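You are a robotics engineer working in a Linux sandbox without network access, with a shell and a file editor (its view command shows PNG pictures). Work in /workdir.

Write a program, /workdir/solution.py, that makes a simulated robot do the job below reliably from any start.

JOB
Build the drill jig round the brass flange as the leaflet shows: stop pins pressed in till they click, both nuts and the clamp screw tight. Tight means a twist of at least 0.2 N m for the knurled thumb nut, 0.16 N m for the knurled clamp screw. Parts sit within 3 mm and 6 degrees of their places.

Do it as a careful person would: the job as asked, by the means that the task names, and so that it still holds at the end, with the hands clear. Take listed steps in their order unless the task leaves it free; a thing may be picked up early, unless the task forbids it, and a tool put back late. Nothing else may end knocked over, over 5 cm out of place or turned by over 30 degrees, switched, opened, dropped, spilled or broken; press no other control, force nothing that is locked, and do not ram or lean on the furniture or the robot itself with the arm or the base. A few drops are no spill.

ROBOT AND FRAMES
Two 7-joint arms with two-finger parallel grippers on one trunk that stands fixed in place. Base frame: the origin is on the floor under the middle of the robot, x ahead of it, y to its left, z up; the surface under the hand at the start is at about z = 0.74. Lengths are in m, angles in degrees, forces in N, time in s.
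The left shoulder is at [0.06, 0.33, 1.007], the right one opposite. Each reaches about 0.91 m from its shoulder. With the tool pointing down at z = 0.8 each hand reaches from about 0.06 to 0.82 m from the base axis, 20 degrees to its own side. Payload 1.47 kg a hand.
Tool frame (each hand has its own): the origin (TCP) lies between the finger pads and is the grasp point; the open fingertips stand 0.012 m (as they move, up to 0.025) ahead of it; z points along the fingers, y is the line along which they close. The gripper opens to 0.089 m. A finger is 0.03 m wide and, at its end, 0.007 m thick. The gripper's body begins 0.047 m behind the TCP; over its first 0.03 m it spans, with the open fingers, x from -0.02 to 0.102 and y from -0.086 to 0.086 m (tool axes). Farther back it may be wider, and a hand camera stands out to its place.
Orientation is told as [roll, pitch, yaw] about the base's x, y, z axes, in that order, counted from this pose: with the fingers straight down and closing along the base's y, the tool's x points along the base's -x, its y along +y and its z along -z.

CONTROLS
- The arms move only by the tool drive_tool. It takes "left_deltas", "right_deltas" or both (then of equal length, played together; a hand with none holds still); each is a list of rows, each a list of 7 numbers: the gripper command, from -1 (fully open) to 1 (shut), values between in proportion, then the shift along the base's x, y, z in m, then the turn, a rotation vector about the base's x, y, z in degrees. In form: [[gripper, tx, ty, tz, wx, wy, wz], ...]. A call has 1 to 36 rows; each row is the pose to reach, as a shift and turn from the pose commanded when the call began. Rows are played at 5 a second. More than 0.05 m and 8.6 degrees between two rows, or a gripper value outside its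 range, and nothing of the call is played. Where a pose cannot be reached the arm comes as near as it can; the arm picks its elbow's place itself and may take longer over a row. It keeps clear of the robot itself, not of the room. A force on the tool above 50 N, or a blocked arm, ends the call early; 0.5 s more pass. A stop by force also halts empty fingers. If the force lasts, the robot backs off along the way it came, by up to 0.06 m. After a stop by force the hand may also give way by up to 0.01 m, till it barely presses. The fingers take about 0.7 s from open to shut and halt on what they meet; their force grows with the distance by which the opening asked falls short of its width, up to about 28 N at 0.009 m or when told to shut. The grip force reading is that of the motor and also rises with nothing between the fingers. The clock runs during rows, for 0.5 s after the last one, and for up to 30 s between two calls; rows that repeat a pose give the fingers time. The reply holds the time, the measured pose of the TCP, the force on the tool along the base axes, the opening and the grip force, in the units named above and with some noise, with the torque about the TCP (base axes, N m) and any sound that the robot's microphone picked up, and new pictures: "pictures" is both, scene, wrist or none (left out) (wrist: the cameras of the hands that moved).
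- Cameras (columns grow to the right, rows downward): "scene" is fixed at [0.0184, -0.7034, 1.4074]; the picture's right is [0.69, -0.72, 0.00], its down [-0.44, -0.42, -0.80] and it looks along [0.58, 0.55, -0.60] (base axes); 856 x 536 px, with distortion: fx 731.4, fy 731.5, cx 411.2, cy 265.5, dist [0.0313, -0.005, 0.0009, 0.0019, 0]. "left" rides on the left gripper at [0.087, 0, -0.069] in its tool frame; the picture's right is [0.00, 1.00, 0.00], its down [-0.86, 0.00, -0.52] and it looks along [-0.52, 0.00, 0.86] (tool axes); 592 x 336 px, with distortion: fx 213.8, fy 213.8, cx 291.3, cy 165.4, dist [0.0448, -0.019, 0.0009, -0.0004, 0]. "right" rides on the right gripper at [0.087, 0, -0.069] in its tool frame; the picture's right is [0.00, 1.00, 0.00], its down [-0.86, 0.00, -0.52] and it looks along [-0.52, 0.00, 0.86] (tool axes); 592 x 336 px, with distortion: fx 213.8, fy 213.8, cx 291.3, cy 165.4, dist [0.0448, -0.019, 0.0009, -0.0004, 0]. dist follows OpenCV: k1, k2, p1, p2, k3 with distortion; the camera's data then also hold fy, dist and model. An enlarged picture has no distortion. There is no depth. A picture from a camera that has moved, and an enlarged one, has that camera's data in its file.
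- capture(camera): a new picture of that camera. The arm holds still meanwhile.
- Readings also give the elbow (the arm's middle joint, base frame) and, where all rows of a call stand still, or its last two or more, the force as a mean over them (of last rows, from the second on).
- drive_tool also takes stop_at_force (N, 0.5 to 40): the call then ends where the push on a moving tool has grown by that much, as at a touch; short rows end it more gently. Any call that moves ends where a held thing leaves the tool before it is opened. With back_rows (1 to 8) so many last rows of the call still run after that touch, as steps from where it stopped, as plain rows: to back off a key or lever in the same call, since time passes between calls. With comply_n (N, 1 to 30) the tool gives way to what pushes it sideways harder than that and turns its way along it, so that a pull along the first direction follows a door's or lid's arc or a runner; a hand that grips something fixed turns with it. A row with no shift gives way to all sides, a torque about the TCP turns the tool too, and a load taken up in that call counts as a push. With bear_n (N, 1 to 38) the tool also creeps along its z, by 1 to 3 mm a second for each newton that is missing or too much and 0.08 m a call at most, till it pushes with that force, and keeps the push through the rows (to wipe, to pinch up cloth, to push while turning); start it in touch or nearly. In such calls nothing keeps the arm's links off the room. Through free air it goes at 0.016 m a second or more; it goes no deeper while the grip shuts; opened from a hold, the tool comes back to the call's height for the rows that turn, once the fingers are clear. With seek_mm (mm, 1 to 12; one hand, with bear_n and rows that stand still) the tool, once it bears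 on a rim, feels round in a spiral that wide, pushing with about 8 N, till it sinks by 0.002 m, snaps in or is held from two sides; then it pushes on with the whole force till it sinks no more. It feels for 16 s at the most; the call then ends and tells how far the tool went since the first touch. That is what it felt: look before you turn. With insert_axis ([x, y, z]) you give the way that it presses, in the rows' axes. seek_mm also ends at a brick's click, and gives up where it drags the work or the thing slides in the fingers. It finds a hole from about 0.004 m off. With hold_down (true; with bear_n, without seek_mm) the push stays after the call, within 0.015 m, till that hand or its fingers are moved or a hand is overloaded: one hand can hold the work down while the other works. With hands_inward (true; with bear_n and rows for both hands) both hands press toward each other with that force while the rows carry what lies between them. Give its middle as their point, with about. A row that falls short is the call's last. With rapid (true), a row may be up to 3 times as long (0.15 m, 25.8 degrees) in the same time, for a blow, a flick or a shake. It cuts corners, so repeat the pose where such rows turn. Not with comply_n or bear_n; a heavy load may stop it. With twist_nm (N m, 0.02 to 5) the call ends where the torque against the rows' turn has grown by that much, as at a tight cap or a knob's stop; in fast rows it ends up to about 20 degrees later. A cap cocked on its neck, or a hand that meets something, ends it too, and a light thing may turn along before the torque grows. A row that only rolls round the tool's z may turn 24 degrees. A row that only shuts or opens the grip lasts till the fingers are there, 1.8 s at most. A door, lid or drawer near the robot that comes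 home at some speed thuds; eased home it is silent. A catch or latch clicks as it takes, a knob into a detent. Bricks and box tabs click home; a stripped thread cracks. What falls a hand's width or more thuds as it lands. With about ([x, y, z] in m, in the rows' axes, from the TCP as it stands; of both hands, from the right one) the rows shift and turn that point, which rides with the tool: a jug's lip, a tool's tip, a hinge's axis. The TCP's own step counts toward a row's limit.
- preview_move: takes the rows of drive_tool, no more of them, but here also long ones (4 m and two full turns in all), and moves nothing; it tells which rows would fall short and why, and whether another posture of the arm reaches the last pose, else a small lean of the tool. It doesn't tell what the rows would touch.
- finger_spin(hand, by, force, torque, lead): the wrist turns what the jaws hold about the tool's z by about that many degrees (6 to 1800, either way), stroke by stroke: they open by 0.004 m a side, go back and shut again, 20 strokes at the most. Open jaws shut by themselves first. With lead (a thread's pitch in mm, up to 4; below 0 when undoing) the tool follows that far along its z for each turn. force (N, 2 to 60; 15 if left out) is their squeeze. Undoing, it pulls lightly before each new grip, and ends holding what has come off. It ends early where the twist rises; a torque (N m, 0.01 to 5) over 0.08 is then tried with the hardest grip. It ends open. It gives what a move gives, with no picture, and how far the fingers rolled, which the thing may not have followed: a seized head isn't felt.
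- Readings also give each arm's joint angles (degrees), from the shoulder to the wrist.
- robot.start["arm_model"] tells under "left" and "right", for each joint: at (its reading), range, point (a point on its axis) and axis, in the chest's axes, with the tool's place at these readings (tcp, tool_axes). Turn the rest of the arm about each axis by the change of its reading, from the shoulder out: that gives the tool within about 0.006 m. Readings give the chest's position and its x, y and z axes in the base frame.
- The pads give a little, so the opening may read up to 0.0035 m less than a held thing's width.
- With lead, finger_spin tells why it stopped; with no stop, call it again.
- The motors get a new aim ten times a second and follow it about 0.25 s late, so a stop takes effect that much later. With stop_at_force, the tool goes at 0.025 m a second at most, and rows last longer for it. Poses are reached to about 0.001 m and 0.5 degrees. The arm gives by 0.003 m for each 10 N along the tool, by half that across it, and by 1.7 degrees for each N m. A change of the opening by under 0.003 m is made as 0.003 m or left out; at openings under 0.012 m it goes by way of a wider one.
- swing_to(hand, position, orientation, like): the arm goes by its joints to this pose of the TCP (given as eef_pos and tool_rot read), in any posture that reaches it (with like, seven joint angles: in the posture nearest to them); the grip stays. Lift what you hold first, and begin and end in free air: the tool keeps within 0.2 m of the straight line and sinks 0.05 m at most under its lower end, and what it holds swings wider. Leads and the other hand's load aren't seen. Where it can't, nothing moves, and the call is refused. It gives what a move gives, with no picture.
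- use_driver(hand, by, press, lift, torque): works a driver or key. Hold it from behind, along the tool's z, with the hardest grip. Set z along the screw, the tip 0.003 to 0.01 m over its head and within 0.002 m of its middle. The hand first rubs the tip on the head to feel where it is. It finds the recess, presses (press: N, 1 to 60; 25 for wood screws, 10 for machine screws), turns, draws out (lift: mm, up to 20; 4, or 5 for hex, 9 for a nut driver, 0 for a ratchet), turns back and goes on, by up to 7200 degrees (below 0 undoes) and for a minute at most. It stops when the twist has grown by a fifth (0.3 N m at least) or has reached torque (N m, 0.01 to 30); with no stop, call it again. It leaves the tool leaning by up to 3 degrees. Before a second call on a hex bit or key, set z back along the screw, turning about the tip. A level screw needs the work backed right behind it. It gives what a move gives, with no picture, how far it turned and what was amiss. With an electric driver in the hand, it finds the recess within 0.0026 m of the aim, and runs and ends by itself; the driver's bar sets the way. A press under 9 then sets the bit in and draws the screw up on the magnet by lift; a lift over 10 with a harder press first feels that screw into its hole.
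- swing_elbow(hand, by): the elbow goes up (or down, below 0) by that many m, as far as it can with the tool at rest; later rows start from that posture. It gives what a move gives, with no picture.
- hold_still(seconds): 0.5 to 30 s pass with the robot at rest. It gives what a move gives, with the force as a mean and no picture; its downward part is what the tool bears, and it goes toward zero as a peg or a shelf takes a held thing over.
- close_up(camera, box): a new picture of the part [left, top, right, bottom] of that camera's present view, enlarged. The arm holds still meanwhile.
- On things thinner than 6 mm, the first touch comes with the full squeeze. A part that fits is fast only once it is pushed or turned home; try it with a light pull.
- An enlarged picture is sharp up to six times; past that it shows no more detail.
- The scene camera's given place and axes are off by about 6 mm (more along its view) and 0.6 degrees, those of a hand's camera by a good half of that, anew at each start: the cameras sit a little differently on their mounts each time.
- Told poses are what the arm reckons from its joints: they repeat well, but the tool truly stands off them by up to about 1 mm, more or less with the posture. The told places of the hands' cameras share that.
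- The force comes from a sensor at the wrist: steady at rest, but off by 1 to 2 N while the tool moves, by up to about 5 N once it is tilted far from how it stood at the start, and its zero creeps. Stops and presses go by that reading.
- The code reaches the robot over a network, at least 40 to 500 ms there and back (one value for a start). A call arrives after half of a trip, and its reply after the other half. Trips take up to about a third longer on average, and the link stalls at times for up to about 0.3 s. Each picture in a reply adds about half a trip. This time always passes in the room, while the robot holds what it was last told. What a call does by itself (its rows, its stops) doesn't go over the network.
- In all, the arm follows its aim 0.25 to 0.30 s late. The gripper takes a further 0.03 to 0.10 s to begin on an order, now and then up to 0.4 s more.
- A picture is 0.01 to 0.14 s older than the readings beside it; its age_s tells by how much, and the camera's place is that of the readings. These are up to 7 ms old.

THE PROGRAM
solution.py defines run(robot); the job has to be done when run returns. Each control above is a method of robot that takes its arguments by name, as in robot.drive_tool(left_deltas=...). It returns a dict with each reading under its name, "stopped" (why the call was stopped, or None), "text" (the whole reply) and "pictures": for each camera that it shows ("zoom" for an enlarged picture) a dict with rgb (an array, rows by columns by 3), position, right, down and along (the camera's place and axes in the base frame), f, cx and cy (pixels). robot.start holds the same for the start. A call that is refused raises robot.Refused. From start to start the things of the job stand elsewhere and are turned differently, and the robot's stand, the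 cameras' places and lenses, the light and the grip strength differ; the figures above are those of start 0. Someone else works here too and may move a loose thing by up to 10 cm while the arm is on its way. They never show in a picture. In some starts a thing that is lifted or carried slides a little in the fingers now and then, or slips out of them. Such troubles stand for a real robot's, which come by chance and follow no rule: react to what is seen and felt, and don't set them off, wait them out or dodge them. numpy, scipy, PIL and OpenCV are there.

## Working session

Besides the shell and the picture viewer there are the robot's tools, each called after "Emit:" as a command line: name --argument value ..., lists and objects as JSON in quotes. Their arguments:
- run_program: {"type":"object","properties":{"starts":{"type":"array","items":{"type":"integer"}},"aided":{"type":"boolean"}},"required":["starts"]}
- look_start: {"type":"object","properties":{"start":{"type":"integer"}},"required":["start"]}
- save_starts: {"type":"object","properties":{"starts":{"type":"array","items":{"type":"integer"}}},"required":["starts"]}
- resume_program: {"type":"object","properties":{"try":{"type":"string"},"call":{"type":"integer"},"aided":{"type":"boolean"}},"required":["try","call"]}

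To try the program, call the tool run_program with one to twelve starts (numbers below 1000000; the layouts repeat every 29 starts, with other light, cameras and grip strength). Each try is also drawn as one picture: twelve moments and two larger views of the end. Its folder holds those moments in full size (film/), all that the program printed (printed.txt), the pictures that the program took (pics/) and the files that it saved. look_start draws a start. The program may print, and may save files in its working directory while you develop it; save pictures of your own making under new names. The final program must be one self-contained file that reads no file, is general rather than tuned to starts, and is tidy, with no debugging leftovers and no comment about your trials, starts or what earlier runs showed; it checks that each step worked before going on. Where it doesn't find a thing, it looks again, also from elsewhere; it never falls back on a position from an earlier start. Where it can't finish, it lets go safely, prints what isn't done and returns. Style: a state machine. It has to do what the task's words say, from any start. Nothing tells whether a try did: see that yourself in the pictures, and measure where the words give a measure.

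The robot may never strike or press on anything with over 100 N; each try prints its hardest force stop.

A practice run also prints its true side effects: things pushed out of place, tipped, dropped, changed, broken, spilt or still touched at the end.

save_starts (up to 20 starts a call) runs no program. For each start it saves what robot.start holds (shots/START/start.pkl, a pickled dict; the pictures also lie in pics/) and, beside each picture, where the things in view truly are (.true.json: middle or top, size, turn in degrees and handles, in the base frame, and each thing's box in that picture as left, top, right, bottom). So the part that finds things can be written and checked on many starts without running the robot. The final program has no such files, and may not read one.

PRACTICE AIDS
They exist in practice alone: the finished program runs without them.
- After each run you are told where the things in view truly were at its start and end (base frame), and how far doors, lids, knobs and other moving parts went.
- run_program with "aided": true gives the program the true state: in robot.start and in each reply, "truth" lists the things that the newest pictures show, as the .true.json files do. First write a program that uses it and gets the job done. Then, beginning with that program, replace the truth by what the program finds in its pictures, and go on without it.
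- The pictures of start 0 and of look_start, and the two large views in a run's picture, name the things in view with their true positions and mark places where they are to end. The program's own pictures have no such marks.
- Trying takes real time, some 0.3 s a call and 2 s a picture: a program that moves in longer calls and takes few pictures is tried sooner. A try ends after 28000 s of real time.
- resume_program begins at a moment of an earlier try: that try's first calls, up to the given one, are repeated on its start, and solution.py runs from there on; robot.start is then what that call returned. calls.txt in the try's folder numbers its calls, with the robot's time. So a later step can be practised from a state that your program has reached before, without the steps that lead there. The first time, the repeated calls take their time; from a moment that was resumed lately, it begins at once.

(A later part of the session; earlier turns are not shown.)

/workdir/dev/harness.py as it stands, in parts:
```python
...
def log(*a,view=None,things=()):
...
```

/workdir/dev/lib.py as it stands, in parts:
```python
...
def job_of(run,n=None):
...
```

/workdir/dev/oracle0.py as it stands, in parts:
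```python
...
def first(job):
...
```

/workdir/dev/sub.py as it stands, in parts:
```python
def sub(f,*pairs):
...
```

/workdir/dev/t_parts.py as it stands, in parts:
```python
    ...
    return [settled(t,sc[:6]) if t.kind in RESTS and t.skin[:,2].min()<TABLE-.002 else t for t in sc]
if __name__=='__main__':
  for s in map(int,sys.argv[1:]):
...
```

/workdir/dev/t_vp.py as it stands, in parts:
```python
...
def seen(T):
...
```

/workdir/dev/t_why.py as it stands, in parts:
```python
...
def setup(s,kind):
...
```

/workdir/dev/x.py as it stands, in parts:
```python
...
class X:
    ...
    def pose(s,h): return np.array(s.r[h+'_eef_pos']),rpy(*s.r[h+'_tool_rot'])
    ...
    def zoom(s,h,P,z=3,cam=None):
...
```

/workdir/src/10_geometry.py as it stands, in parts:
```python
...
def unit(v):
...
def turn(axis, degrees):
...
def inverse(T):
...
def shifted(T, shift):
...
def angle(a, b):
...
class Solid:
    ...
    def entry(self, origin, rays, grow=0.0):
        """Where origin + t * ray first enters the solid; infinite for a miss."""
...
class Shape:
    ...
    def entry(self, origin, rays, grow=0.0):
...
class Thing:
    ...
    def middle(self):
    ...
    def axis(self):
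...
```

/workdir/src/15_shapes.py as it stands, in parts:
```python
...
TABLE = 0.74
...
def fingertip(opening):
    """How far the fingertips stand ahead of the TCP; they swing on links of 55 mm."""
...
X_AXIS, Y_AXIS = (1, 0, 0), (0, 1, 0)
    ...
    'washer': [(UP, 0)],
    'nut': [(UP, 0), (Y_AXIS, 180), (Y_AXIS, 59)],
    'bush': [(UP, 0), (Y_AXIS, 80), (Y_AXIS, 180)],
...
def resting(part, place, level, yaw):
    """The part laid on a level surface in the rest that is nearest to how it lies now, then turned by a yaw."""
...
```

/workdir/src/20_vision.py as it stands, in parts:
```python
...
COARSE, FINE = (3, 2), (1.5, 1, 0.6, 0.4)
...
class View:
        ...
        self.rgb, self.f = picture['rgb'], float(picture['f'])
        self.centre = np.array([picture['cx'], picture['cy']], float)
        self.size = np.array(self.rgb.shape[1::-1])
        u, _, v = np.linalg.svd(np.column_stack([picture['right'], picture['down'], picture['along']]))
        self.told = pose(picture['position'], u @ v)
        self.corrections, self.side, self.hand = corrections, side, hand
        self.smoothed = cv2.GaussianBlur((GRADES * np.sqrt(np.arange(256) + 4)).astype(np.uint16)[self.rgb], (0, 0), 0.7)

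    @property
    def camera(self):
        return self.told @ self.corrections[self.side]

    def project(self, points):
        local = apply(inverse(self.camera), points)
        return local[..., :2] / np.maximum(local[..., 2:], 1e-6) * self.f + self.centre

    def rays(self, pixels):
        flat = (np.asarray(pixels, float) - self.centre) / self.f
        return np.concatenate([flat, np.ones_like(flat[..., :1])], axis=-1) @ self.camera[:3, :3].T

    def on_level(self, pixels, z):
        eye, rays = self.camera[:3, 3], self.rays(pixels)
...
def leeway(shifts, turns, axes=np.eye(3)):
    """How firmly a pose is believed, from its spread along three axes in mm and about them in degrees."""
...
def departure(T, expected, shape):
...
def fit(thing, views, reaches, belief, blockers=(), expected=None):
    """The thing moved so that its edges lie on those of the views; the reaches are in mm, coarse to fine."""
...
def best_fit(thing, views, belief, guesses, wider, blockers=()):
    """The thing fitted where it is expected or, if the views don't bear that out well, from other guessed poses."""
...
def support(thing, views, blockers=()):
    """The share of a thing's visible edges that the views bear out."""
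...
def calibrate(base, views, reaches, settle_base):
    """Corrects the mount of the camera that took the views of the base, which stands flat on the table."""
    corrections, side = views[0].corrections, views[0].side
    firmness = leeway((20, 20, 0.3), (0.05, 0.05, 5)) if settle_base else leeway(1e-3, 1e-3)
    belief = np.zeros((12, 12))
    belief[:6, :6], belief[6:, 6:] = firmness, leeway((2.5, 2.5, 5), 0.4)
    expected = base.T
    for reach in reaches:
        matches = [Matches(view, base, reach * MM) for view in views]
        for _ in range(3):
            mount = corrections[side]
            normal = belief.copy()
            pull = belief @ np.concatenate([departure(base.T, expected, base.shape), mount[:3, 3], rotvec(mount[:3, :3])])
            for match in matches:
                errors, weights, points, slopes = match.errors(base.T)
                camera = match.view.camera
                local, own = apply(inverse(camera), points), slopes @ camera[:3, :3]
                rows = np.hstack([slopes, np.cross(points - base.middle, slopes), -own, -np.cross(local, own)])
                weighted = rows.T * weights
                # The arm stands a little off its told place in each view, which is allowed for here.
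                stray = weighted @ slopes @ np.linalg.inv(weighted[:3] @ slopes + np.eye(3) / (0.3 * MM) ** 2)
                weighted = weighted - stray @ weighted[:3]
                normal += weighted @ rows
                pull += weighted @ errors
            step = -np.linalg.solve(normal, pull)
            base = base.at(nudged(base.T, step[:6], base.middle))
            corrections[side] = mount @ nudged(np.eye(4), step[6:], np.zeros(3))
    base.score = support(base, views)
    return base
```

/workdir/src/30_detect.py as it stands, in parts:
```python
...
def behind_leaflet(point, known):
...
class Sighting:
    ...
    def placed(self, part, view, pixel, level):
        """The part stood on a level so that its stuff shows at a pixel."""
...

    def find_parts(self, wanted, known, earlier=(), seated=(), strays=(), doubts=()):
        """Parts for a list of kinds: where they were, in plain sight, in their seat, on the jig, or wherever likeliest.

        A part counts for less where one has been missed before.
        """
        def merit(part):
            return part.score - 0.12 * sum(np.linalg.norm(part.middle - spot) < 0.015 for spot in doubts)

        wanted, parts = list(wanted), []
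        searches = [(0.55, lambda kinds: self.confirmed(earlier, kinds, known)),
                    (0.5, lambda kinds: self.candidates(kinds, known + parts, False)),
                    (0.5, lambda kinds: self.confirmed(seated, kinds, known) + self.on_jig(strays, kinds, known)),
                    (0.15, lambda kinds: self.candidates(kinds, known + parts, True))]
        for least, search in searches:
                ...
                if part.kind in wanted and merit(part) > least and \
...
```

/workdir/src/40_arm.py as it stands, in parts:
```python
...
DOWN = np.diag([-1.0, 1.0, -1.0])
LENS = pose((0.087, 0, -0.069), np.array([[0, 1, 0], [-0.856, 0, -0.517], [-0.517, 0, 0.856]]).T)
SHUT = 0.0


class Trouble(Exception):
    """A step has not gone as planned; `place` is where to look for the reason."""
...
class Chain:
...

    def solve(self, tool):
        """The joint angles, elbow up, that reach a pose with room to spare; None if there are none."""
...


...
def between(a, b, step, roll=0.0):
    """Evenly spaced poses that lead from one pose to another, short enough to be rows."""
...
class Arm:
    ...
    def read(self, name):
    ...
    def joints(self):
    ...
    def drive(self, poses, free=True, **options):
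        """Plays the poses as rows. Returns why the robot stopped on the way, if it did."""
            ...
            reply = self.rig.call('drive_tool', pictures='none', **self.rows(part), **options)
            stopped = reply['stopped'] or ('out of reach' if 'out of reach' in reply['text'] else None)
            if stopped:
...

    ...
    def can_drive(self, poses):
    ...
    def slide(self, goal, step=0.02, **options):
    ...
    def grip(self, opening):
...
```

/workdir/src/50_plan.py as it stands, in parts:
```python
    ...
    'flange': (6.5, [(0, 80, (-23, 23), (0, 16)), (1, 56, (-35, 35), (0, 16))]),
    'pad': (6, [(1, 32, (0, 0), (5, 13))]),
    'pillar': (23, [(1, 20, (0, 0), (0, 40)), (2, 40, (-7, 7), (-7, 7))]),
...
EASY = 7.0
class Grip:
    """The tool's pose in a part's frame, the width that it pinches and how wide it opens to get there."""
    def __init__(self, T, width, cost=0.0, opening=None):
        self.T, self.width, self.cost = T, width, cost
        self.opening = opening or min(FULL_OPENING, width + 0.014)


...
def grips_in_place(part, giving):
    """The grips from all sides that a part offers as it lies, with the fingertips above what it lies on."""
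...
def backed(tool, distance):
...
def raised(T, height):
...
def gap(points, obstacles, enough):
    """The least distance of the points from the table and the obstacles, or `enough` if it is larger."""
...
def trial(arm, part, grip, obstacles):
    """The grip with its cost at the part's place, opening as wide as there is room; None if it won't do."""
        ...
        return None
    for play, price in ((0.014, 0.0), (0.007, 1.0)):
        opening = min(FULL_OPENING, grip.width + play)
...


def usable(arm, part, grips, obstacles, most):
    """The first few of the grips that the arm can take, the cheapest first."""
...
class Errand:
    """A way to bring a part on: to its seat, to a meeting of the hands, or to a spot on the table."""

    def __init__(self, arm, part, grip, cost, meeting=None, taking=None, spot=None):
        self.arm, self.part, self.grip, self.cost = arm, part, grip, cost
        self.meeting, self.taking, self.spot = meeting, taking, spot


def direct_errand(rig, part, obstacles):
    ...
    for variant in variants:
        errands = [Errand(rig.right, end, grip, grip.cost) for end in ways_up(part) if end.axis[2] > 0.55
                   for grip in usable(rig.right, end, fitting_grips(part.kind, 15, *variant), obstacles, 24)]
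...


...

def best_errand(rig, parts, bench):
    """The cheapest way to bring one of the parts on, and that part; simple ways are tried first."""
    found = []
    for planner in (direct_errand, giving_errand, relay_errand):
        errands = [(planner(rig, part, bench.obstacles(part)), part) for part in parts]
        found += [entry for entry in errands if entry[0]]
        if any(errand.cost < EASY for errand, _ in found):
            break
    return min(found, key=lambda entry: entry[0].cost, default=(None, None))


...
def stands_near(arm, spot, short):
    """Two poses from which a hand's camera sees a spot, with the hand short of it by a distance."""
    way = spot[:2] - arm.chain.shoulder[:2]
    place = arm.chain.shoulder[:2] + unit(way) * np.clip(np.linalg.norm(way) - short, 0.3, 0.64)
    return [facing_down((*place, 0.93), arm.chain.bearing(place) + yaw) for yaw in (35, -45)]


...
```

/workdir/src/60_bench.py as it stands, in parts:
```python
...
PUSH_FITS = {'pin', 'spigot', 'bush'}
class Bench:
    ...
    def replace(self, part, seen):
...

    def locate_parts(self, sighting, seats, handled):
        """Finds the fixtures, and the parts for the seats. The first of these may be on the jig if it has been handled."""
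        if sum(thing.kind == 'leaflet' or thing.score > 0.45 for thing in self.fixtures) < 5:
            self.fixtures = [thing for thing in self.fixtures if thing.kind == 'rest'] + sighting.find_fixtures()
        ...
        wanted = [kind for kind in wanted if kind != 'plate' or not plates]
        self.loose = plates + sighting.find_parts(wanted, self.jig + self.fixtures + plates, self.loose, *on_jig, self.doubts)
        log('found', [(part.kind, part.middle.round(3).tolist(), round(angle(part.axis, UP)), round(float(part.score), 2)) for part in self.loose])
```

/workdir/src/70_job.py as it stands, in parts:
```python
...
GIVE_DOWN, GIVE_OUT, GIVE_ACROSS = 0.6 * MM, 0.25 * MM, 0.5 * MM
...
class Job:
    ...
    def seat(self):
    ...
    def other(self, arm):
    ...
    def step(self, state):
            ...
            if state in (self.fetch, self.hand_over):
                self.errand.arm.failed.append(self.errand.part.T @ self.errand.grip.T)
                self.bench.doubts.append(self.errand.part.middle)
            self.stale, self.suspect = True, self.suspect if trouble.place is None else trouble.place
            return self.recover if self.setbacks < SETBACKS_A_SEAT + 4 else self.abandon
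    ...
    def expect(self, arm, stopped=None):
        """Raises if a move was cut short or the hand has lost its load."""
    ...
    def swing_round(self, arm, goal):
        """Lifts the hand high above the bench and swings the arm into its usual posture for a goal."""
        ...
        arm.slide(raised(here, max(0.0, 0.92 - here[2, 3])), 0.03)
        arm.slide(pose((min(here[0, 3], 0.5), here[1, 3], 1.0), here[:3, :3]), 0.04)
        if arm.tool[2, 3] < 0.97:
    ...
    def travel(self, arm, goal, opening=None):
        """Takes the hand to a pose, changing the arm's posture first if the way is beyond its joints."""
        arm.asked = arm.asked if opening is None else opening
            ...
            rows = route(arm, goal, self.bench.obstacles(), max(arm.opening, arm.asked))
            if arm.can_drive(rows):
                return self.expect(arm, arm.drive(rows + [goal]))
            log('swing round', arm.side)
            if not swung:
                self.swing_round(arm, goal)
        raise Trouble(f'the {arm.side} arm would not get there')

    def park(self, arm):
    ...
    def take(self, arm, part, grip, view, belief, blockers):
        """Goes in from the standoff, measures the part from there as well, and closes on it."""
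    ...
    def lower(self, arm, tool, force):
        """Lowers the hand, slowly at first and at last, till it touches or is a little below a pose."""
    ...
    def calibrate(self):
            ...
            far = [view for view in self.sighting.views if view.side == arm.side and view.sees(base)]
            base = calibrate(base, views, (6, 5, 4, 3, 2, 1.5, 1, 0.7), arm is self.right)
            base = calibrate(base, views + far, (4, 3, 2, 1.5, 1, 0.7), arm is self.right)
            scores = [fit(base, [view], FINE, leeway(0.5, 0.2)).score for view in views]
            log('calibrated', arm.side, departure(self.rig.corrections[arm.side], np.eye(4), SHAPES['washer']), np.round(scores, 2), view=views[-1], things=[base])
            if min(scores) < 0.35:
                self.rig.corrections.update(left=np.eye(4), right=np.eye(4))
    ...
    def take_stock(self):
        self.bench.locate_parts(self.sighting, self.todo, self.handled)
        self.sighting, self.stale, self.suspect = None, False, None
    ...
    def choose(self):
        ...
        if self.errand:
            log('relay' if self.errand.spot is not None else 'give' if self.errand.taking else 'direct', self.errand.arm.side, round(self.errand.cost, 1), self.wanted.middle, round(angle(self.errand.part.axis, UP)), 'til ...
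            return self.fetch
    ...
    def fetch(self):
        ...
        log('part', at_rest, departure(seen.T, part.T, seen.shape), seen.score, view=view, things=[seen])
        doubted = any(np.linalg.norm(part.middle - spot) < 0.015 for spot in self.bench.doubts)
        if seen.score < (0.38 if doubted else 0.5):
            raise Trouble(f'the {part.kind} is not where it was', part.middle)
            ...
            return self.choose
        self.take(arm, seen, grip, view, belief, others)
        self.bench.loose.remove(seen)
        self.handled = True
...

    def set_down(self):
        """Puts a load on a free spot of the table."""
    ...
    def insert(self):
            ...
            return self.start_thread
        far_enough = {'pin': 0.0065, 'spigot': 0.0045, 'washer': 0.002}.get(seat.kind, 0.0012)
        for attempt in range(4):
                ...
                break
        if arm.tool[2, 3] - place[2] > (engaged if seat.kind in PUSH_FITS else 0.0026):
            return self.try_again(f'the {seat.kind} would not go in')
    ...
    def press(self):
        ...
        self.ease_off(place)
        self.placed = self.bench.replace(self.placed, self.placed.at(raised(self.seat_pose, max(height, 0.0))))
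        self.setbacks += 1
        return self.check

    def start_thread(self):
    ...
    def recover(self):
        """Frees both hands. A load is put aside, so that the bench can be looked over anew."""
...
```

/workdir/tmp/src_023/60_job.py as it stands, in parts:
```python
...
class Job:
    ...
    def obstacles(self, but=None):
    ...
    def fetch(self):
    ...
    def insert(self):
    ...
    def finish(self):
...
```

```bash
cd /workdir/dev && cat t_parts.py | head -20; cat > t_mc.py <<'E'
# moves each part at random and tells where no errand is found
import lib
from lib import *
from t_why import setup
import pickle
lib.log=lambda *a,**k:None
def cases(s,n):
    rng=np.random.default_rng(s)
    for k in range(n):
        kind=SEATS[rng.integers(len(SEATS))].kind
        job=setup(s,kind);B=job.bench;P=[p for p in B.loose if p.kind==kind]
        if not P: continue
        part=P[rng.integers(len(P))];O=B.obstacles(part)
        for _ in range(30):
            a=rng.uniform(0,360);place=part.middle[:2]+turn(UP,a)[0,:2]*rng.uniform(.04,.1)
            if not(0.22<place[0] and place[1]>-0.62): continue
            p0=part
            if kind in('spigot','bush','pillar','bar') and rng.random()<.4: p0=part.at(pose(rotation=turn(UP,rng.uniform(0,360))@turn(*RESTS[kind][1])))
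            for level in (TABLE,TABLE+.018,TABLE+.022,TABLE+.026):
                q=resting(p0,place,level,rng.uniform(-15,15))
                ok=min(o.gap(q.skin+[0,0,.0003],.01) for o in O)>0
                if ok: break
            if ok and (level==TABLE or min(o.gap(np.array([[*place,level-.001]]),.01) for o in O)<0) and not behind_leaflet(q.middle,O): break
        else: continue
        B.replace(part,q);yield k,job,q
if __name__=='__main__':
    tot=bad=0
    for s in map(int,sys.argv[2:]):
        for k,job,q in cases(s,int(sys.argv[1])):
            B=job.bench;e,_=best_errand(job.rig,[q],B);tot+=1
            if e is None or e.cost>11.5:
                bad+=e is None;O=B.obstacles(q)
                print(s,k,q.kind,q.middle.round(3),round(angle(q.axis,UP)),e and round(e.cost,1),[(o.kind,round(o.gap(q.skin,.05)*1000)) for o in O if o.gap(q.skin,.05)<.035],flush=True)
    print('total',tot,'bad',bad)
E
(timeout 560 python t_mc.py 16 $(seq 0 14) > ../tmp/mc_a.txt &  timeout 560 python t_mc.py 16 $(seq 15 28) > ../tmp/mc_b.txt; wait); cat ../tmp/mc_a.txt ../tmp/mc_b.txt
```

```text
import lib
from lib import *
import pickle
NAMES={'rest bar':'bar','spacer pillar':'pillar','thick washer':'washer','centre spigot':'spigot','brass flange':'flange','clamp pad':'pad','drill bush':'bush','stop pin':'pin','knurled thumb nut':'nut','knurled clamp screw':'screw'}
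WANT=dict(bar=2,spigot=1,pin=2,flange=1,pad=1,pillar=2,washer=2,nut=2,bush=4,screw=1)
def scene(s):
    sc=[Thing(k,T,score=sc) for k,T,sc in pickle.load(open(f'/workdir/tmp/cal/scene{s}.pkl','rb'))]
    return [settled(t,sc[:6]) if t.kind in RESTS and t.skin[:,2].min()<TABLE-.002 else t for t in sc]
if __name__=='__main__':
  for s in map(int,sys.argv[1:]):
    LOG=open(f'/workdir/tmp/cal/parts{s}.log','w')
    lib.log=lambda *a,**k:print(*[np.round(x,3) if isinstance(x,(float,np.floating,np.ndarray)) else x for x in a],file=LOG,flush=True)
    V,b=calibrated(s);R=(4,3,2,1.5,1,0.7);t=time.time()
    b=calibrate(b,V[6:10]+[v for v in V[:6] if v.side=='right' and v.sees(b)],R,True)
    calibrate(b,V[10:12]+[v for v in V[:6] if v.side=='left' and v.sees(b)],R,False)
    S=Sighting(V[:6]);F=S.find_fixtures();pl=S.find_plate(F);F+=[Thing('rest',pl.T)]
    parts=S.find_parts([k for k,n in WANT.items() for _ in range(n)],[b,pl]+F)
    pickle.dump([(p.kind,p.T,p.score) for p in parts],open(f'/workdir/tmp/cal/parts{s}.pkl','wb'))
    pickle.dump([(p.kind,p.T,p.score) for p in [b]+F+[pl]+parts],open(f'/workdir/tmp/cal/scene{s}.pkl','wb'))
    miss={k:n-sum(p.kind==k for p in parts) for k,n in WANT.items()};bad=[]
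0 1 plate [ 0.656 -0.222  0.745] 0 None [('base', 17), ('pin', 34), ('rest', 2), ('bush', 22)]
1 9 nut [ 0.558 -0.404  0.75 ] 0 None [('high tray', 5), ('screw', 3)]
2 8 washer [ 0.46  -0.539  0.742] 0 None [('high tray', 1)]
3 5 nut [ 0.554 -0.337  0.75 ] 0 None [('base', 5), ('pillar', 15), ('high tray', 31), ('bush', 11)]
3 13 pad [0.764 0.088 0.747] 0 None [('rack', 10)]
4 4 plate [ 0.709 -0.185  0.745] 0 None [('rest', 2), ('bush', 10)]
4 7 washer [ 0.621 -0.384  0.764] 0 None [('high tray', 0), ('nut', 9), ('nut', 10)]
5 14 bush [ 0.735 -0.301  0.75 ] 80 14.8 [('high tray', 10), ('screw', 7)]
6 5 washer [ 0.577 -0.409  0.764] 0 None [('high tray', 0), ('nut', 22), ('nut', 13)]
7 6 nut [ 0.555 -0.308  0.75 ] 0 None [('base', 30), ('high tray', 1), ('bush', 15)]
8 1 washer [ 0.574 -0.414  0.764] 0 None [('high tray', 0), ('nut', 15), ('washer', 6)]
9 13 pin [ 0.771 -0.085  0.746] 90 None [('low tray', 24), ('rest', 2), ('plate', 4)]
9 15 pin [ 0.703 -0.231  0.746] 90 None [('rest', 18), ('plate', 10), ('bush', 12)]
10 4 spigot [0.472 0.077 0.752] 90 None [('low tray', 0), ('pillar', 1)]
10 6 pin [0.837 0.148 0.746] 90 12.9 []
11 10 washer [ 0.433 -0.401  0.742] 0 None [('high tray', 3), ('bush', 13)]
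11 15 washer [ 0.434 -0.486  0.742] 0 None [('high tray', 2)]
12 2 pillar [0.685 0.155 0.786] 0 None [('rack', 0)]
12 10 bush [ 0.567 -0.292  0.772] 0 None [('base', 0), ('bar', 29), ('flange', 9), ('pillar', 8), ('plate', 12), ('washer', 23), ('nut', 28)]
13 10 washer [ 0.566 -0.396  0.742] 0 None [('high tray', 5)]
13 13 washer [ 0.562 -0.334  0.742] 0 None [('high tray', 2)]
14 15 pin [ 0.753 -0.202  0.746] 90 None [('high tray', 32), ('rest', 13), ('plate', 5), ('pad', 3)]
total 235 bad 20
16 10 plate [ 0.817 -0.202  0.745] 0 None [('leaflet', 1), ('rest', 7)]
17 11 plate [ 0.684 -0.237  0.745] 0 21.8 [('base', 3), ('bar', 29), ('pin', 18), ('pin', 15), ('flange', 32), ('high tray', 23), ('rest', 3)]
18 10 washer [ 0.526 -0.478  0.764] 0 None [('high tray', 0), ('nut', 24), ('nut', 17), ('washer', 9)]
19 4 washer [ 0.458 -0.483  0.742] 0 None [('high tray', 0), ('screw', 16)]
19 8 plate [ 0.643 -0.274  0.745] 0 None [('base', 0), ('pillar', 14), ('high tray', 17), ('rest', 2)]
19 15 pillar [0.878 0.038 0.75 ] 90 None [('leaflet', 22)]
20 1 bar [0.767 0.137 0.748] 0 None [('rack', 8), ('pillar', 12)]
20 9 plate [ 0.755 -0.203  0.745] 0 None [('leaflet', 9), ('rest', 1), ('bush', 17)]
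21 1 bush [ 0.877 -0.477  0.75 ] 80 None [('leaflet', 23)]
21 8 pillar [0.763 0.102 0.76 ] 0 None [('rack', 3)]
21 9 bar [0.686 0.12  0.774] 0 None [('rack', 0)]
23 11 pad [0.855 0.151 0.747] 0 None [('rack', 32)]
23 15 pad [0.851 0.057 0.747] 0 None [('low tray', 25), ('leaflet', 11)]
24 1 washer [ 0.488 -0.439  0.764] 0 None [('high tray', 0), ('nut', 21), ('nut', 3)]
24 12 washer [ 0.495 -0.503  0.742] 0 None [('high tray', 5)]
25 9 pillar [ 0.707 -0.297  0.76 ] 0 None [('rest', 3), ('plate', 0), ('bush', 1)]
26 9 plate [ 0.804 -0.204  0.745] 0 None [('leaflet', 8), ('rest', 1)]
27 5 bar [0.835 0.127 0.745] 90 None [('leaflet', 14)]
27 10 screw [ 0.789 -0.471  0.754] 90 None [('high tray', 3), ('leaflet', 11)]
total 215 bad 18
```

```bash
cd /workdir/dev && cat sub.py && python - <<'E'
from sub import sub
A='/workdir/src/40_arm.py';J='/workdir/src/70_job.py';D='/workdir/src/30_detect.py';B='/workdir/src/60_bench.py';P='/workdir/src/50_plan.py'
import inspect;print(inspect.signature(sub))
E
```

```text
def sub(f,*pairs):
    f='/workdir/'+f;s=open(f).read()
    for a,b in pairs:
        assert s.count(a)==1,(f,a,s.count(a));s=s.replace(a,b)
    open(f,'w').write(s)
(f, *pairs)
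```

```bash
cd /workdir/dev && python - <<'E'
from sub import sub
sub('src/40_arm.py',
("SHUT = 0.0\n","SHUT, OUT_OF_REACH = 0.0, 'out of reach'\n"),
("('out of reach' if 'out of reach' in reply['text'] else None)","(OUT_OF_REACH if OUT_OF_REACH in reply['text'] else None)"),
("""    @property
    def has_lost_load(self):""","""    @property
    def cramped(self):
        return np.abs(self.joints[:, None] - self.chain.limits).min() < 5

    @property
    def has_lost_load(self):"""),
("""    def solve(self, tool):""","""    def toward(self, position, least, most):
        \"\"\"The place in line with the shoulder and a position whose level distance from the shoulder is within limits.\"\"\"
        way = position[:2] - self.shoulder[:2]
        return self.shoulder[:2] + unit(way) * np.clip(np.linalg.norm(way), least, most)

    def solve(self, tool):"""))
sub('src/20_vision.py',
("""    base.score = support(base, views)
    return base
""","""    return base


def find_mount(base, near, far, settle_base):
    \"\"\"Calibrates from one guess after another till the near views agree. The base is scored by the worst of them.\"\"\"
    corrections, side, results = near[0].corrections, near[0].side, []
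    for guess in itertools.product((0, -4, 4), (0, -4, 4), (0, -7, 7)):
        corrections[side] = pose(np.array(guess) * MM)
        found = calibrate(base, near, (6, 5, 4, 3, 2, 1.5, 1, 0.7), settle_base)
        found = calibrate(found, near + far, (4, 3, 2, 1.5, 1, 0.7), settle_base)
        found.score = min(fit(found, [view], FINE, leeway(0.5, 0.2)).score for view in near)
        results.append((found, corrections[side]))
        if found.score > 0.6:
            break
    base, corrections[side] = max(results, key=lambda result: result[0].score)
    return base
"""))
sub('src/30_detect.py',
('''    def find_parts(self, wanted, known, earlier=(), seated=(), strays=(), doubts=()):
        """Parts for a list of kinds: where they were, in plain sight, in their seat, on the jig, or wherever likeliest.

        A part counts for less where one has been missed before.
        """
        def merit(part):
            return part.score - 0.12 * sum(np.linalg.norm(part.middle - spot) < 0.015 for spot in doubts)

''','''    def find_parts(self, wanted, known, merit, earlier, seated, strays):
        """Parts for a list of kinds: where they were, in plain sight, in their seat, on the jig, or wherever likeliest."""
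'''))
sub('src/60_bench.py',
('''    def locate_parts(self, sighting, seats, handled):
        """Finds the fixtures, and the parts for the seats. The first of these may be on the jig if it has been handled."""
''','''    def misses(self, part):
        return sum(np.linalg.norm(part.middle - spot) < 0.015 for spot in self.doubts)

    def locate_parts(self, sighting, seats, handled, mishap):
        """Finds the fixtures, and the parts for the seats. The first of these may be on the jig if it has been handled."""
        def merit(part):
            """A part counts for less where one has been missed before, and far from where any has been."""
            places = [other.middle for other in self.loose if other.kind == part.kind]
            far = mishap is not None and all(np.hypot(*(part.middle - place)[:2]) > 0.2 for place in [mishap, *places])
            return part.score - 0.12 * self.misses(part) - 0.08 * far

'''),
("self.jig + self.fixtures + plates, self.loose, *on_jig, self.doubts)","self.jig + self.fixtures + plates, merit, self.loose, *on_jig)"))
sub('src/50_plan.py',
("'pad': (6, [(1, 32, (0, 0), (5, 13))]),","'pad': (6, [(1, 32, (0, 0), (5, 13)), (1, 24, (0, 0), (-2, 5))]),"),
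("self.opening = opening or min(FULL_OPENING, width + 0.014)","self.opening = min(FULL_OPENING, width + 0.014) if opening is None else opening"),
("for play, price in ((0.014, 0.0), (0.007, 1.0)):","for play, price in ((0.014, 0.0), (0.007, 1.0)) if grip.width else [(0.0, 0.0)]:"),
('''to a meeting of the hands, or to a spot on the table."""

    def __init__(self, arm, part, grip, cost, meeting=None, taking=None, spot=None):
        self.arm, self.part, self.grip, self.cost = arm, part, grip, cost
        self.meeting, self.taking, self.spot = meeting, taking, spot
''','''to a meeting of the hands, to a spot on the table, or by a shift."""

    def __init__(self, arm, part, grip, cost, meeting=None, taking=None, spot=None, shift=None):
        self.arm, self.part, self.grip, self.cost = arm, part, grip, cost
        self.meeting, self.taking, self.spot, self.shift = meeting, taking, spot, shift
'''),
('''def best_errand(rig, parts, bench):''','''def touches(part):
    """The ways to set the shut fingertips on top of a part, the most upright first."""
    skin, height = part.skin, part.skin[:, 2].max()
    top = [*skin[skin[:, 2] > height - 1.5 * MM, :2].mean(0), height]
    tips = np.array(list(itertools.product((-0.016, 0.016), (-0.006, 0.006), [fingertip(SHUT)])))
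    for tilt, way, roll in itertools.product((0, 20, 35, 48, 58), range(0, 360, 15), range(0, 360, 90)):
        if tilt or not roll:
            R = turn(UP, way) @ turn(Y_AXIS, tilt) @ turn(UP, roll) @ DOWN
            corners = tips @ R.T
            lowest = corners[corners[:, 2] < corners[:, 2].min() + MM].mean(0)
            yield Grip(inverse(part.T) @ pose(top - lowest, R), SHUT, tilt / 40)


def drag_ways(part, obstacles):
    """The straight ways along which a part can slide, each as the part at its stages; the most promising first."""
    ways, foot = [], part.skin[:, 2].min()
    taller = [thing for thing in obstacles if thing.gap(np.array([[*part.middle[:2], foot]]), 0.002) > MM]
    for distance, bearing in itertools.product((0.025, 0.045, 0.07), range(0, 360, 30)):
        along = turn(UP, bearing)[0]
        stages = [part.at(shifted(part.T, along * gone)) for gone in np.arange(distance, 0, -0.01)[::-1]]
        rooms = [min(thing.gap(stage.skin, 0.035) for thing in taller) for stage in stages]
        if min(rooms) > -MM:
            rolling = np.linalg.norm(np.cross(along, part.axis)) if part.shape.round and abs(part.axis[2]) < 0.7 else 0
            ways.append((0.15 * distance + 0.2 * stages[-1].middle[0] + 0.02 * rolling - rooms[-1], stages))
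    return [stages for _, stages in sorted(ways, key=lambda way: way[0])]


def drag_errand(rig, part, obstacles):
    """A way to draw a part that can't be gripped to where it can or, failing that, to where it has more room."""
    arms, fallback = (rig.right, rig.left), None
    choices = [(grip, arm) for arm in arms for grip in usable(arm, part, touches(part), obstacles, 30)]
    choices.sort(key=lambda choice: choice[0].cost)
    grips = grips_in_place(resting(part, (0, 0), TABLE, 0), False)
    for stages in drag_ways(part, obstacles)[:12]:
        able = ((grip, arm) for grip, arm in choices if all(trial(arm, stage, grip, obstacles) for stage in stages))
        (grip, arm), there = next(able, (None, None)), stages[-1]
        if grip:
            errand = Errand(arm, part, grip, 20 + grip.cost, shift=there.middle - part.middle)
            if direct_errand(rig, there, obstacles) or any(usable(arm, there, grips, obstacles, 1) for arm in arms):
                return errand
            fallback = fallback or errand
    return fallback


def best_errand(rig, parts, bench):'''),
("""    for planner in (direct_errand, giving_errand, relay_errand):
        errands = [(planner(rig, part, bench.obstacles(part)), part) for part in parts]
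        found += [entry for entry in errands if entry[0]]
        if any(errand.cost < EASY for errand, _ in found):
""","""    for planner, enough in ((direct_errand, EASY), (giving_errand, EASY), (relay_errand, 20), (drag_errand, np.inf)):
        errands = [(planner(rig, part, bench.obstacles(part)), part) for part in parts]
        found += [entry for entry in errands if entry[0]]
        if any(errand.cost < enough for errand, _ in found):
"""),
("""    way = spot[:2] - arm.chain.shoulder[:2]
    place = arm.chain.shoulder[:2] + unit(way) * np.clip(np.linalg.norm(way) - short, 0.3, 0.64)
""","""    place = arm.chain.toward(spot[:2] - short * unit(spot[:2] - arm.chain.shoulder[:2]), 0.3, 0.64)
"""))
sub('src/70_job.py',
("""                self.errand.arm.failed.append(self.errand.part.T @ self.errand.grip.T)
                self.bench.doubts.append(self.errand.part.middle)
""","""                self.errand.arm.failed.append(self.errand.part.T @ self.errand.grip.T)
                self.bench.doubts += [self.wanted.middle] if self.wanted in self.bench.loose else []
"""),
("arm.slide(pose((min(here[0, 3], 0.5), here[1, 3], 1.0), here[:3, :3]), 0.04)","arm.slide(pose((*arm.chain.toward(here[:2, 3], 0, 0.46), 1.0), here[:3, :3]), 0.04)"),
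('''changing the arm's posture first if the way is beyond its joints."""''','''changing the arm's posture if a joint comes to its end."""'''),
("""            if arm.can_drive(rows):
                return self.expect(arm, arm.drive(rows + [goal]))
            log('swing round', arm.side)
            if not swung:
                self.swing_round(arm, goal)
        raise Trouble(f'the {arm.side} arm would not get there')
""","""            stopped = arm.drive(rows + [goal]) if arm.can_drive(rows) else OUT_OF_REACH
            hindered = stopped == OUT_OF_REACH if stopped else arm.cramped and not self.other(arm).load
            if swung or not hindered:
                break
            log('swing round', arm.side, stopped)
            self.swing_round(arm, goal)
        self.expect(arm, stopped)
"""),
("""            base = calibrate(base, views, (6, 5, 4, 3, 2, 1.5, 1, 0.7), arm is self.right)
            base = calibrate(base, views + far, (4, 3, 2, 1.5, 1, 0.7), arm is self.right)
            scores = [fit(base, [view], FINE, leeway(0.5, 0.2)).score for view in views]
""","""            base = find_mount(base, views, far, arm is self.right)
"""),
("np.round(scores, 2)","base.score"),
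("if min(scores) < 0.35:","if base.score < 0.4:"),
("self.bench.locate_parts(self.sighting, self.todo, self.handled)","self.bench.locate_parts(self.sighting, self.todo, self.handled, self.suspect)"),
("log('relay' if","log('drag' if self.errand.shift is not None else 'relay' if"),
("""        doubted = any(np.linalg.norm(part.middle - spot) < 0.015 for spot in self.bench.doubts)
        if seen.score < (0.38 if doubted else 0.5):""","""        if seen.score < (0.38 if self.bench.misses(part) else 0.5):"""),
("""        self.take(arm, seen, grip, view, belief, others)
""","""        if self.errand.shift is not None:
            return self.drag
        self.take(arm, seen, grip, view, belief, others)
"""),
('''    def set_down(self):''','''    def drag(self):
        """Draws a part along under the shut fingertips."""
        arm, part = self.errand.arm, self.wanted
        tool = part.T @ self.errand.grip.T
        arm.grip(SHUT)
        self.expect(arm, arm.slide(raised(tool, 0.008), 0.005, stop_at_force=5))
        self.lower(arm, tool, 2.5)
        start = raised(arm.aim, -4 * GIVE_DOWN)
        end = shifted(start, self.errand.shift)
        arm.drive([start, start, *between(start, end, 0.003), end], free=False, stop_at_force=15)
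        log('dragged', arm.tool[:3, 3] - tool[:3, 3], arm.force)
        self.bench.replace(part, part.at(shifted(part.T, (arm.tool - tool)[:3, 3] * (1, 1, 0))))
        clear = raised(arm.aim, 0.008)
        self.setbacks += 1
        self.expect(arm, arm.drive(between(arm.aim, clear, 0.002) + between(clear, backed(clear, 0.04), 0.02)))
        return self.choose

    def set_down(self):'''),
("{'pin': 0.0065, 'spigot': 0.0045, 'washer': 0.002}","{'pin': 0.0065, 'spigot': 0.0045, 'washer': 0.0045}"),
("(engaged if seat.kind in PUSH_FITS else 0.0026)","(engaged if seat.kind in PUSH_FITS else max(far_enough, 0.0026))"),
("""        self.placed = self.bench.replace(self.placed, self.placed.at(raised(self.seat_pose, max(height, 0.0))))
        return self.check

    def revisit""","""        self.placed = self.bench.replace(self.placed, self.placed.at(raised(self.seat_pose, max(height - 0.002, 0.0))))
        return self.check

    def revisit"""))
E
cat > t_mc2.py <<'E'
# reruns the cases that t_mc listed
from t_mc import *
L=[tuple(map(int,l.split()[:2])) for l in open(sys.argv[1]) if l[0].isdigit()]
for s in sorted({s for s,_ in L}):
    for k,job,q in cases(s,16):
        if (s,k) in L:
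            t=time.time();B=job.bench;out=[]
            for _ in range(4):
                e,_=best_errand(job.rig,[q],B)
                if e is None: out.append('NONE');break
                if e.shift is None: out.append('%s %.1f'%('relay' if e.spot is not None else 'give' if e.taking else 'direct',e.cost));break
                out.append('drag %s tilt %.0f %s'%(e.arm.side,angle((q.T@e.grip.T)[:3,2],-UP),(e.shift[:2]*1000).round()));q=B.replace(q,q.at(shifted(q.T,e.shift)))
            print(s,k,q.kind,round(angle(q.axis,UP)),out,round(time.time()-t),flush=True)
E
(timeout 560 python t_mc2.py ../tmp/mc_a.txt > ../tmp/mc2_a.txt 2>&1 &  timeout 560 python t_mc2.py ../tmp/mc_b.txt > ../tmp/mc2_b.txt 2>&1; wait); cat ../tmp/mc2_a.txt ../tmp/mc2_b.txt
```

```text
0 1 plate 0 ['drag right tilt 0 [ 0. 25.]', 'relay 10.7'] 5
1 9 nut 0 ['drag right tilt 0 [-39.  23.]', 'direct 0.0'] 6
2 8 washer 0 ['drag right tilt 20 [-70.   0.]', 'direct 2.3'] 2
3 5 nut 0 ['drag right tilt 0 [-22. -13.]', 'direct 0.2'] 9
3 13 pad 0 ['drag left tilt 35 [-39. -22.]', 'relay 8.5'] 6
4 4 plate 0 ['drag right tilt 0 [  0. -45.]', 'relay 12.5'] 4
4 7 washer 0 ['drag right tilt 0 [45.  0.]', 'direct 2.3'] 2
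5 14 bush 80 ['relay 14.8'] 2
6 5 washer 0 ['drag right tilt 0 [  0. -70.]', 'direct 2.3'] 2
7 6 nut 0 ['drag right tilt 0 [-22.  13.]', 'direct 2.1'] 8
8 1 washer 0 ['drag right tilt 20 [-61.  35.]', 'direct 2.3'] 2
9 13 pin 90 ['NONE'] 2
9 15 pin 90 ['drag right tilt 20 [ 35. -61.]', 'relay 6.2'] 3
10 4 spigot 90 ['drag right tilt 20 [23. 39.]', 'give 5.3'] 2
10 6 pin 90 ['relay 12.9'] 1
11 10 washer 0 ['drag right tilt 20 [-70.   0.]', 'direct 2.3'] 2
11 15 washer 0 ['drag right tilt 20 [-70.   0.]', 'direct 2.3'] 2
12 2 pillar 0 ['drag left tilt 20 [-70.   0.]', 'relay 17.1'] 18
12 10 bush 0 ['NONE'] 10
13 10 washer 0 ['drag right tilt 20 [-70.   0.]', 'direct 2.3'] 2
13 13 washer 0 ['drag right tilt 20 [-70.   0.]', 'direct 2.3'] 2
14 15 pin 90 ['drag right tilt 20 [-70.   0.]', 'relay 6.9'] 3
16 10 plate 0 ['drag right tilt 20 [ 0. 25.]', 'drag right tilt 35 [ 0. 25.]', 'drag right tilt 35 [  0. -25.]', 'drag right tilt 35 [ 0. 25.]'] 15
17 11 plate 0 ['drag right tilt 0 [ 0. 25.]', 'drag right tilt 0 [  0. -25.]', 'drag right tilt 0 [ 0. 25.]', 'drag right tilt 0 [  0. -25.]'] 17
18 10 washer 0 ['drag right tilt 0 [-61. -35.]', 'direct 2.3'] 2
19 4 washer 0 ['drag right tilt 20 [-70.   0.]', 'direct 2.3'] 2
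19 8 plate 0 ['NONE'] 3
19 15 pillar 90 ['drag left tilt 48 [-70.  -0.]', 'relay 11.0'] 10
20 1 bar 0 ['drag left tilt 20 [25.  0.]', 'relay 9.9'] 6
20 9 plate 0 ['drag right tilt 20 [  0. -45.]', 'relay 11.4'] 4
21 1 bush 80 ['drag right tilt 48 [-61. -35.]', 'relay 8.0'] 3
21 8 pillar 0 ['drag left tilt 20 [-61. -35.]', 'relay 6.4'] 8
21 9 bar 0 ['NONE'] 4
23 11 pad 0 ['drag left tilt 48 [-12. -22.]', 'relay 10.7'] 8
23 15 pad 0 ['drag left tilt 48 [ 0. 45.]', 'relay 9.0'] 8
24 1 washer 0 ['drag right tilt 20 [45.  0.]', 'direct 2.3'] 3
24 12 washer 0 ['drag right tilt 20 [-61. -35.]', 'direct 2.3'] 2
25 9 pillar 0 ['drag right tilt 0 [-22. -39.]', 'direct 0.0'] 11
26 9 plate 0 ['drag right tilt 20 [ 0. 25.]', 'drag right tilt 20 [ 0. 25.]', 'drag right tilt 20 [  0. -25.]', 'drag right tilt 20 [ 0. 25.]'] 13
27 5 bar 90 ['NONE'] 3
27 10 screw 90 ['drag right tilt 20 [  0. -70.]', 'relay 8.0'] 3
```

```bash
cd /workdir/dev && python - <<'E'
from sub import sub
sub('src/50_plan.py',
('''    ways, foot = [], part.skin[:, 2].min()
    taller = [thing for thing in obstacles if thing.gap(np.array([[*part.middle[:2], foot]]), 0.002) > MM]
''','''    def bearers(stage):
        foot = np.array([[*stage.middle[:2], stage.skin[:, 2].min()]])
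        return [thing for thing in obstacles if thing.gap(foot, 0.002) < MM]

    ways, under = [], bearers(part)
'''),
("""        rooms = [min(thing.gap(stage.skin, 0.035) for thing in taller) for stage in stages]
        if min(rooms) > -MM:""","""        rooms = [min(thing.gap(stage.skin, 0.03) for thing in obstacles if thing not in under) for stage in stages]
        if min(rooms) > -MM and bearers(stages[-1]) == under and stages[-1].middle[0] > min(0.3, part.middle[0]):"""),
("0.15 * distance + 0.2 * stages[-1].middle[0]","0.35 * distance + 0.2 * stages[-1].middle[0]"),
("drag_ways(part, obstacles)[:12]","drag_ways(part, obstacles)[:16]"))
E
(timeout 560 python t_mc2.py ../tmp/mc_a.txt > ../tmp/mc2_a.txt 2>&1 &  timeout 560 python t_mc2.py ../tmp/mc_b.txt > ../tmp/mc2_b.txt 2>&1; wait); cat ../tmp/mc2_a.txt ../tmp/mc2_b.txt | grep -v plate | cut -c1-110
cat > t_x.py <<'E'
import lib
from lib import *
from t_why import setup
lib.log=lambda *a,**k:None
job=job_of('025_start100',433);B=job.bench;q=[p for p in B.loose if p.kind=='pad'][0]
def chain(job,q):
    B=job.bench;out=[]
    for _ in range(4):
        e,_=best_errand(job.rig,[q],B)
        if e is None: out.append('NONE');break
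        if e.shift is not None: out.append('drag %s tilt %.0f %s'%(e.arm.side,angle((q.T@e.grip.T)[:3,2],-UP),(e.shift[:2]*1000).round()));q=B.replace(q,q.at(shifted(q.T,e.shift)))
        elif e.spot is not None: out.append('relay %.1f w%.0f'%(e.cost,e.grip.width*1000));q=B.replace(q,e.part.at(e.spot))
        else: out.append('%s %.1f w%.0f'%('give' if e.taking else 'direct',e.cost,e.grip.width*1000));break
    return out
print(chain(job,q))
for kind in('pad','nut','screw','bush','spigot','pin','washer','flange'):
  for rest in RESTS[kind]:
    job=setup(0,kind);B=job.bench;q=[p for p in B.loose if p.kind==kind][0]
    q=B.replace(q,resting(q.at(pose(rotation=turn(*rest))),(0.42,0.0),TABLE,0));print(kind,rest[1],chain(job,q))
E
python t_x.py
```

```text
1 9 nut 0 ['drag right tilt 0 [-39.  23.]', 'direct 0.0'] 6
2 8 washer 0 ['drag right tilt 20 [-45.   0.]', 'direct 2.3'] 2
3 5 nut 0 ['drag right tilt 0 [-22. -13.]', 'direct 0.2'] 9
3 13 pad 0 ['drag left tilt 35 [ 22. -12.]', 'relay 8.7'] 7
4 7 washer 0 ['drag right tilt 0 [-45.   0.]', 'direct 4.3'] 2
5 14 bush 80 ['relay 14.8'] 1
6 5 washer 0 ['drag right tilt 0 [22. 13.]', 'drag right tilt 0 [ 12. -22.]', 'drag right tilt 0 [ 22. -39.]',
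7 6 nut 0 ['drag right tilt 0 [-22.  13.]', 'direct 2.1'] 8
8 1 washer 0 ['drag right tilt 20 [-23.  39.]', 'direct 2.3'] 2
9 13 pin 90 ['NONE'] 2
9 15 pin 90 ['drag left tilt 58 [-12.  22.]', 'relay 7.5'] 4
10 4 spigot 90 ['drag right tilt 20 [23. 39.]', 'give 5.3'] 2
10 6 pin 90 ['relay 12.9'] 1
11 10 washer 0 ['drag right tilt 20 [-39.  23.]', 'direct 2.3'] 2
11 15 washer 0 ['drag right tilt 20 [-45.   0.]', 'direct 2.3'] 2
12 2 pillar 0 ['drag left tilt 20 [-70.   0.]', 'relay 17.1'] 49
12 10 bush 0 ['NONE'] 10
13 10 washer 0 ['drag right tilt 20 [-25.   0.]', 'direct 2.3'] 2
13 13 washer 0 ['drag right tilt 20 [-25.   0.]', 'direct 2.3'] 2
14 15 pin 90 ['drag right tilt 20 [-70.   0.]', 'relay 6.9'] 3
18 10 washer 0 ['drag right tilt 0 [-22. -39.]', 'direct 2.3'] 2
19 4 washer 0 ['drag right tilt 20 [-39.  23.]', 'direct 2.3'] 2
19 15 pillar 90 ['drag left tilt 48 [-70.  -0.]', 'relay 11.0'] 13
20 1 bar 0 ['drag left tilt 20 [25.  0.]', 'relay 9.9'] 7
21 1 bush 80 ['drag right tilt 48 [-70.   0.]', 'relay 8.6'] 5
21 8 pillar 0 ['drag left tilt 20 [  0. -25.]', 'relay 7.2'] 10
21 9 bar 0 ['NONE'] 4
23 11 pad 0 ['drag left tilt 48 [-12. -22.]', 'relay 10.7'] 8
23 15 pad 0 ['drag left tilt 35 [12. 22.]', 'relay 9.2'] 8
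24 1 washer 0 ['drag right tilt 20 [22. 13.]', 'direct 2.3'] 2
24 12 washer 0 ['drag right tilt 20 [  0. -25.]', 'direct 2.3'] 2
25 9 pillar 0 ['drag right tilt 0 [-22. -39.]', 'direct 0.0'] 12
27 5 bar 90 ['NONE'] 3
27 10 screw 90 ['drag right tilt 20 [  0. -45.]', 'relay 7.9'] 2
['drag left tilt 48 [-22. -13.]', 'relay 11.1 w32', 'direct 0.0 w32']
pad 0 ['direct 0.0 w32']
pad 180 ['give 7.2 w24']
nut 0 ['direct 0.0 w28']
nut 180 ['give 5.5 w16']
nut 59 ['drag left tilt 0 [-25.  -0.]', 'drag left tilt 0 [-25.  -0.]', 'drag right tilt 0 [-25.  -0.]', 'drag right tilt 0 [-25.  -0.]']
screw 90 ['give 4.5 w14']
screw 69 ['give 6.6 w14']
screw 180 ['give 4.2 w14']
bush 0 ['direct 0.0 w21']
bush 80 ['give 5.0 w15']
bush 180 ['give 4.3 w15']
spigot 0 ['direct 0.0 w24']
spigot 90 ['give 5.2 w24']
spigot 180 ['give 4.8 w24']
pin 90 ['give 5.2 w12']
pin 0 ['direct 0.0 w12']
pin 180 ['give 4.6 w12']
washer 0 ['direct 2.3 w24']
flange 0 ['relay 6.6 w56', 'direct 0.1 w80']
flange 90 ['give 6.9 w80']
```

```bash
cd /workdir/dev && python - <<'E'
from sub import sub
sub('src/50_plan.py',("if end.axis[2] > 0.55","if end.axis[2] > 0.45"))
sub('src/15_shapes.py',("(Y_AXIS, 180), (Y_AXIS, 59)]","(Y_AXIS, 180), (Y_AXIS, 59), (Y_AXIS, 90)]"))
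E
python - <<'E'
s=open('t_x.py').read().split("for kind in(")[0]
s+='''
for kind,rest in(('nut',59),('nut',90),('pad',180)):
  for yaw in (0,90,180,270):
    job=setup(0,kind);B=job.bench;q=[p for p in B.loose if p.kind==kind][0]
    q=B.replace(q,resting(q.at(pose(rotation=turn(Y_AXIS,rest))),(0.42,-0.1),TABLE,yaw));print(kind,rest,yaw,chain(job,q))
'''
open('t_x.py','w').write(s)
E
python t_x.py
cat > ../solution.py <<'E'
import sys
sys.path.insert(0,'/workdir/dev')
from harness import *
def run(robot):
    job=drive(robot,stop=lambda j,s:s.__name__=='choose',real=1500)
    B=job.bench;T0=lib.touches
    for kind,tilt in [('pad',45),('bar',0),('pin',20),('bush',0),('spigot',20),('pillar',0),('screw',30),('bush',45),('pin',0)]:
        lib.touches=lambda p:(g for g in T0(p) if g.cost*40>=tilt-1)
        try:
            for p in [p for p in B.loose if p.kind==kind and p.skin[:,2].min()<.742 and not getattr(p,'did',0)]:
                e=lib.drag_errand(job.rig,p,B.obstacles(p))
                if e: break
            else: print(kind,'none');continue
            print('DRAG',kind,p.middle,'axis',p.axis.round(2),e.arm.side,'tilt',round(angle((p.T@e.grip.T)[:3,2],-UP)),e.shift)
            job.errand,job.wanted=e,p;i=B.loose.index(p)
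            s=job.fetch()
            if s==job.drag: s()
            q=B.loose[i];a=e.arm;a.slide(backed(a.aim,0.02));v=a.zoom(q.skin,0.04);bel=leeway((4,4,.4),(.7,.7,15))
            seen=best_fit(q,[v],bel,[shifted(q.T,-e.shift*f) for f in np.arange(0,1.01,.1)],bel)
            log('after',departure(seen.T,q.T,q.shape),seen.score,view=v,things=[q]);B.loose[i]=seen;seen.did=1
        except Trouble as t: print('trouble',t);job.recover()
    job.finish()
E
```

```text
['drag left tilt 48 [-22. -13.]', 'relay 11.1 w32', 'direct 0.0 w32']
nut 59 0 ['relay 13.4 w28', 'relay 13.4 w28', 'relay 13.4 w28', 'relay 13.4 w28']
nut 59 90 ['relay 13.4 w28', 'relay 13.4 w28', 'relay 13.4 w28', 'relay 13.4 w28']
nut 59 180 ['relay 13.4 w28', 'relay 13.4 w28', 'relay 13.4 w28', 'relay 13.4 w28']
nut 59 270 ['relay 13.4 w28', 'relay 13.4 w28', 'relay 13.4 w28', 'relay 13.4 w28']
nut 90 0 ['give 6.5 w16']
nut 90 90 ['give 6.5 w16']
nut 90 180 ['give 6.5 w16']
nut 90 270 ['give 6.5 w16']
pad 180 0 ['give 7.3 w24']
pad 180 90 ['give 7.3 w24']
pad 180 180 ['give 7.3 w24']
pad 180 270 ['give 7.3 w24']
```

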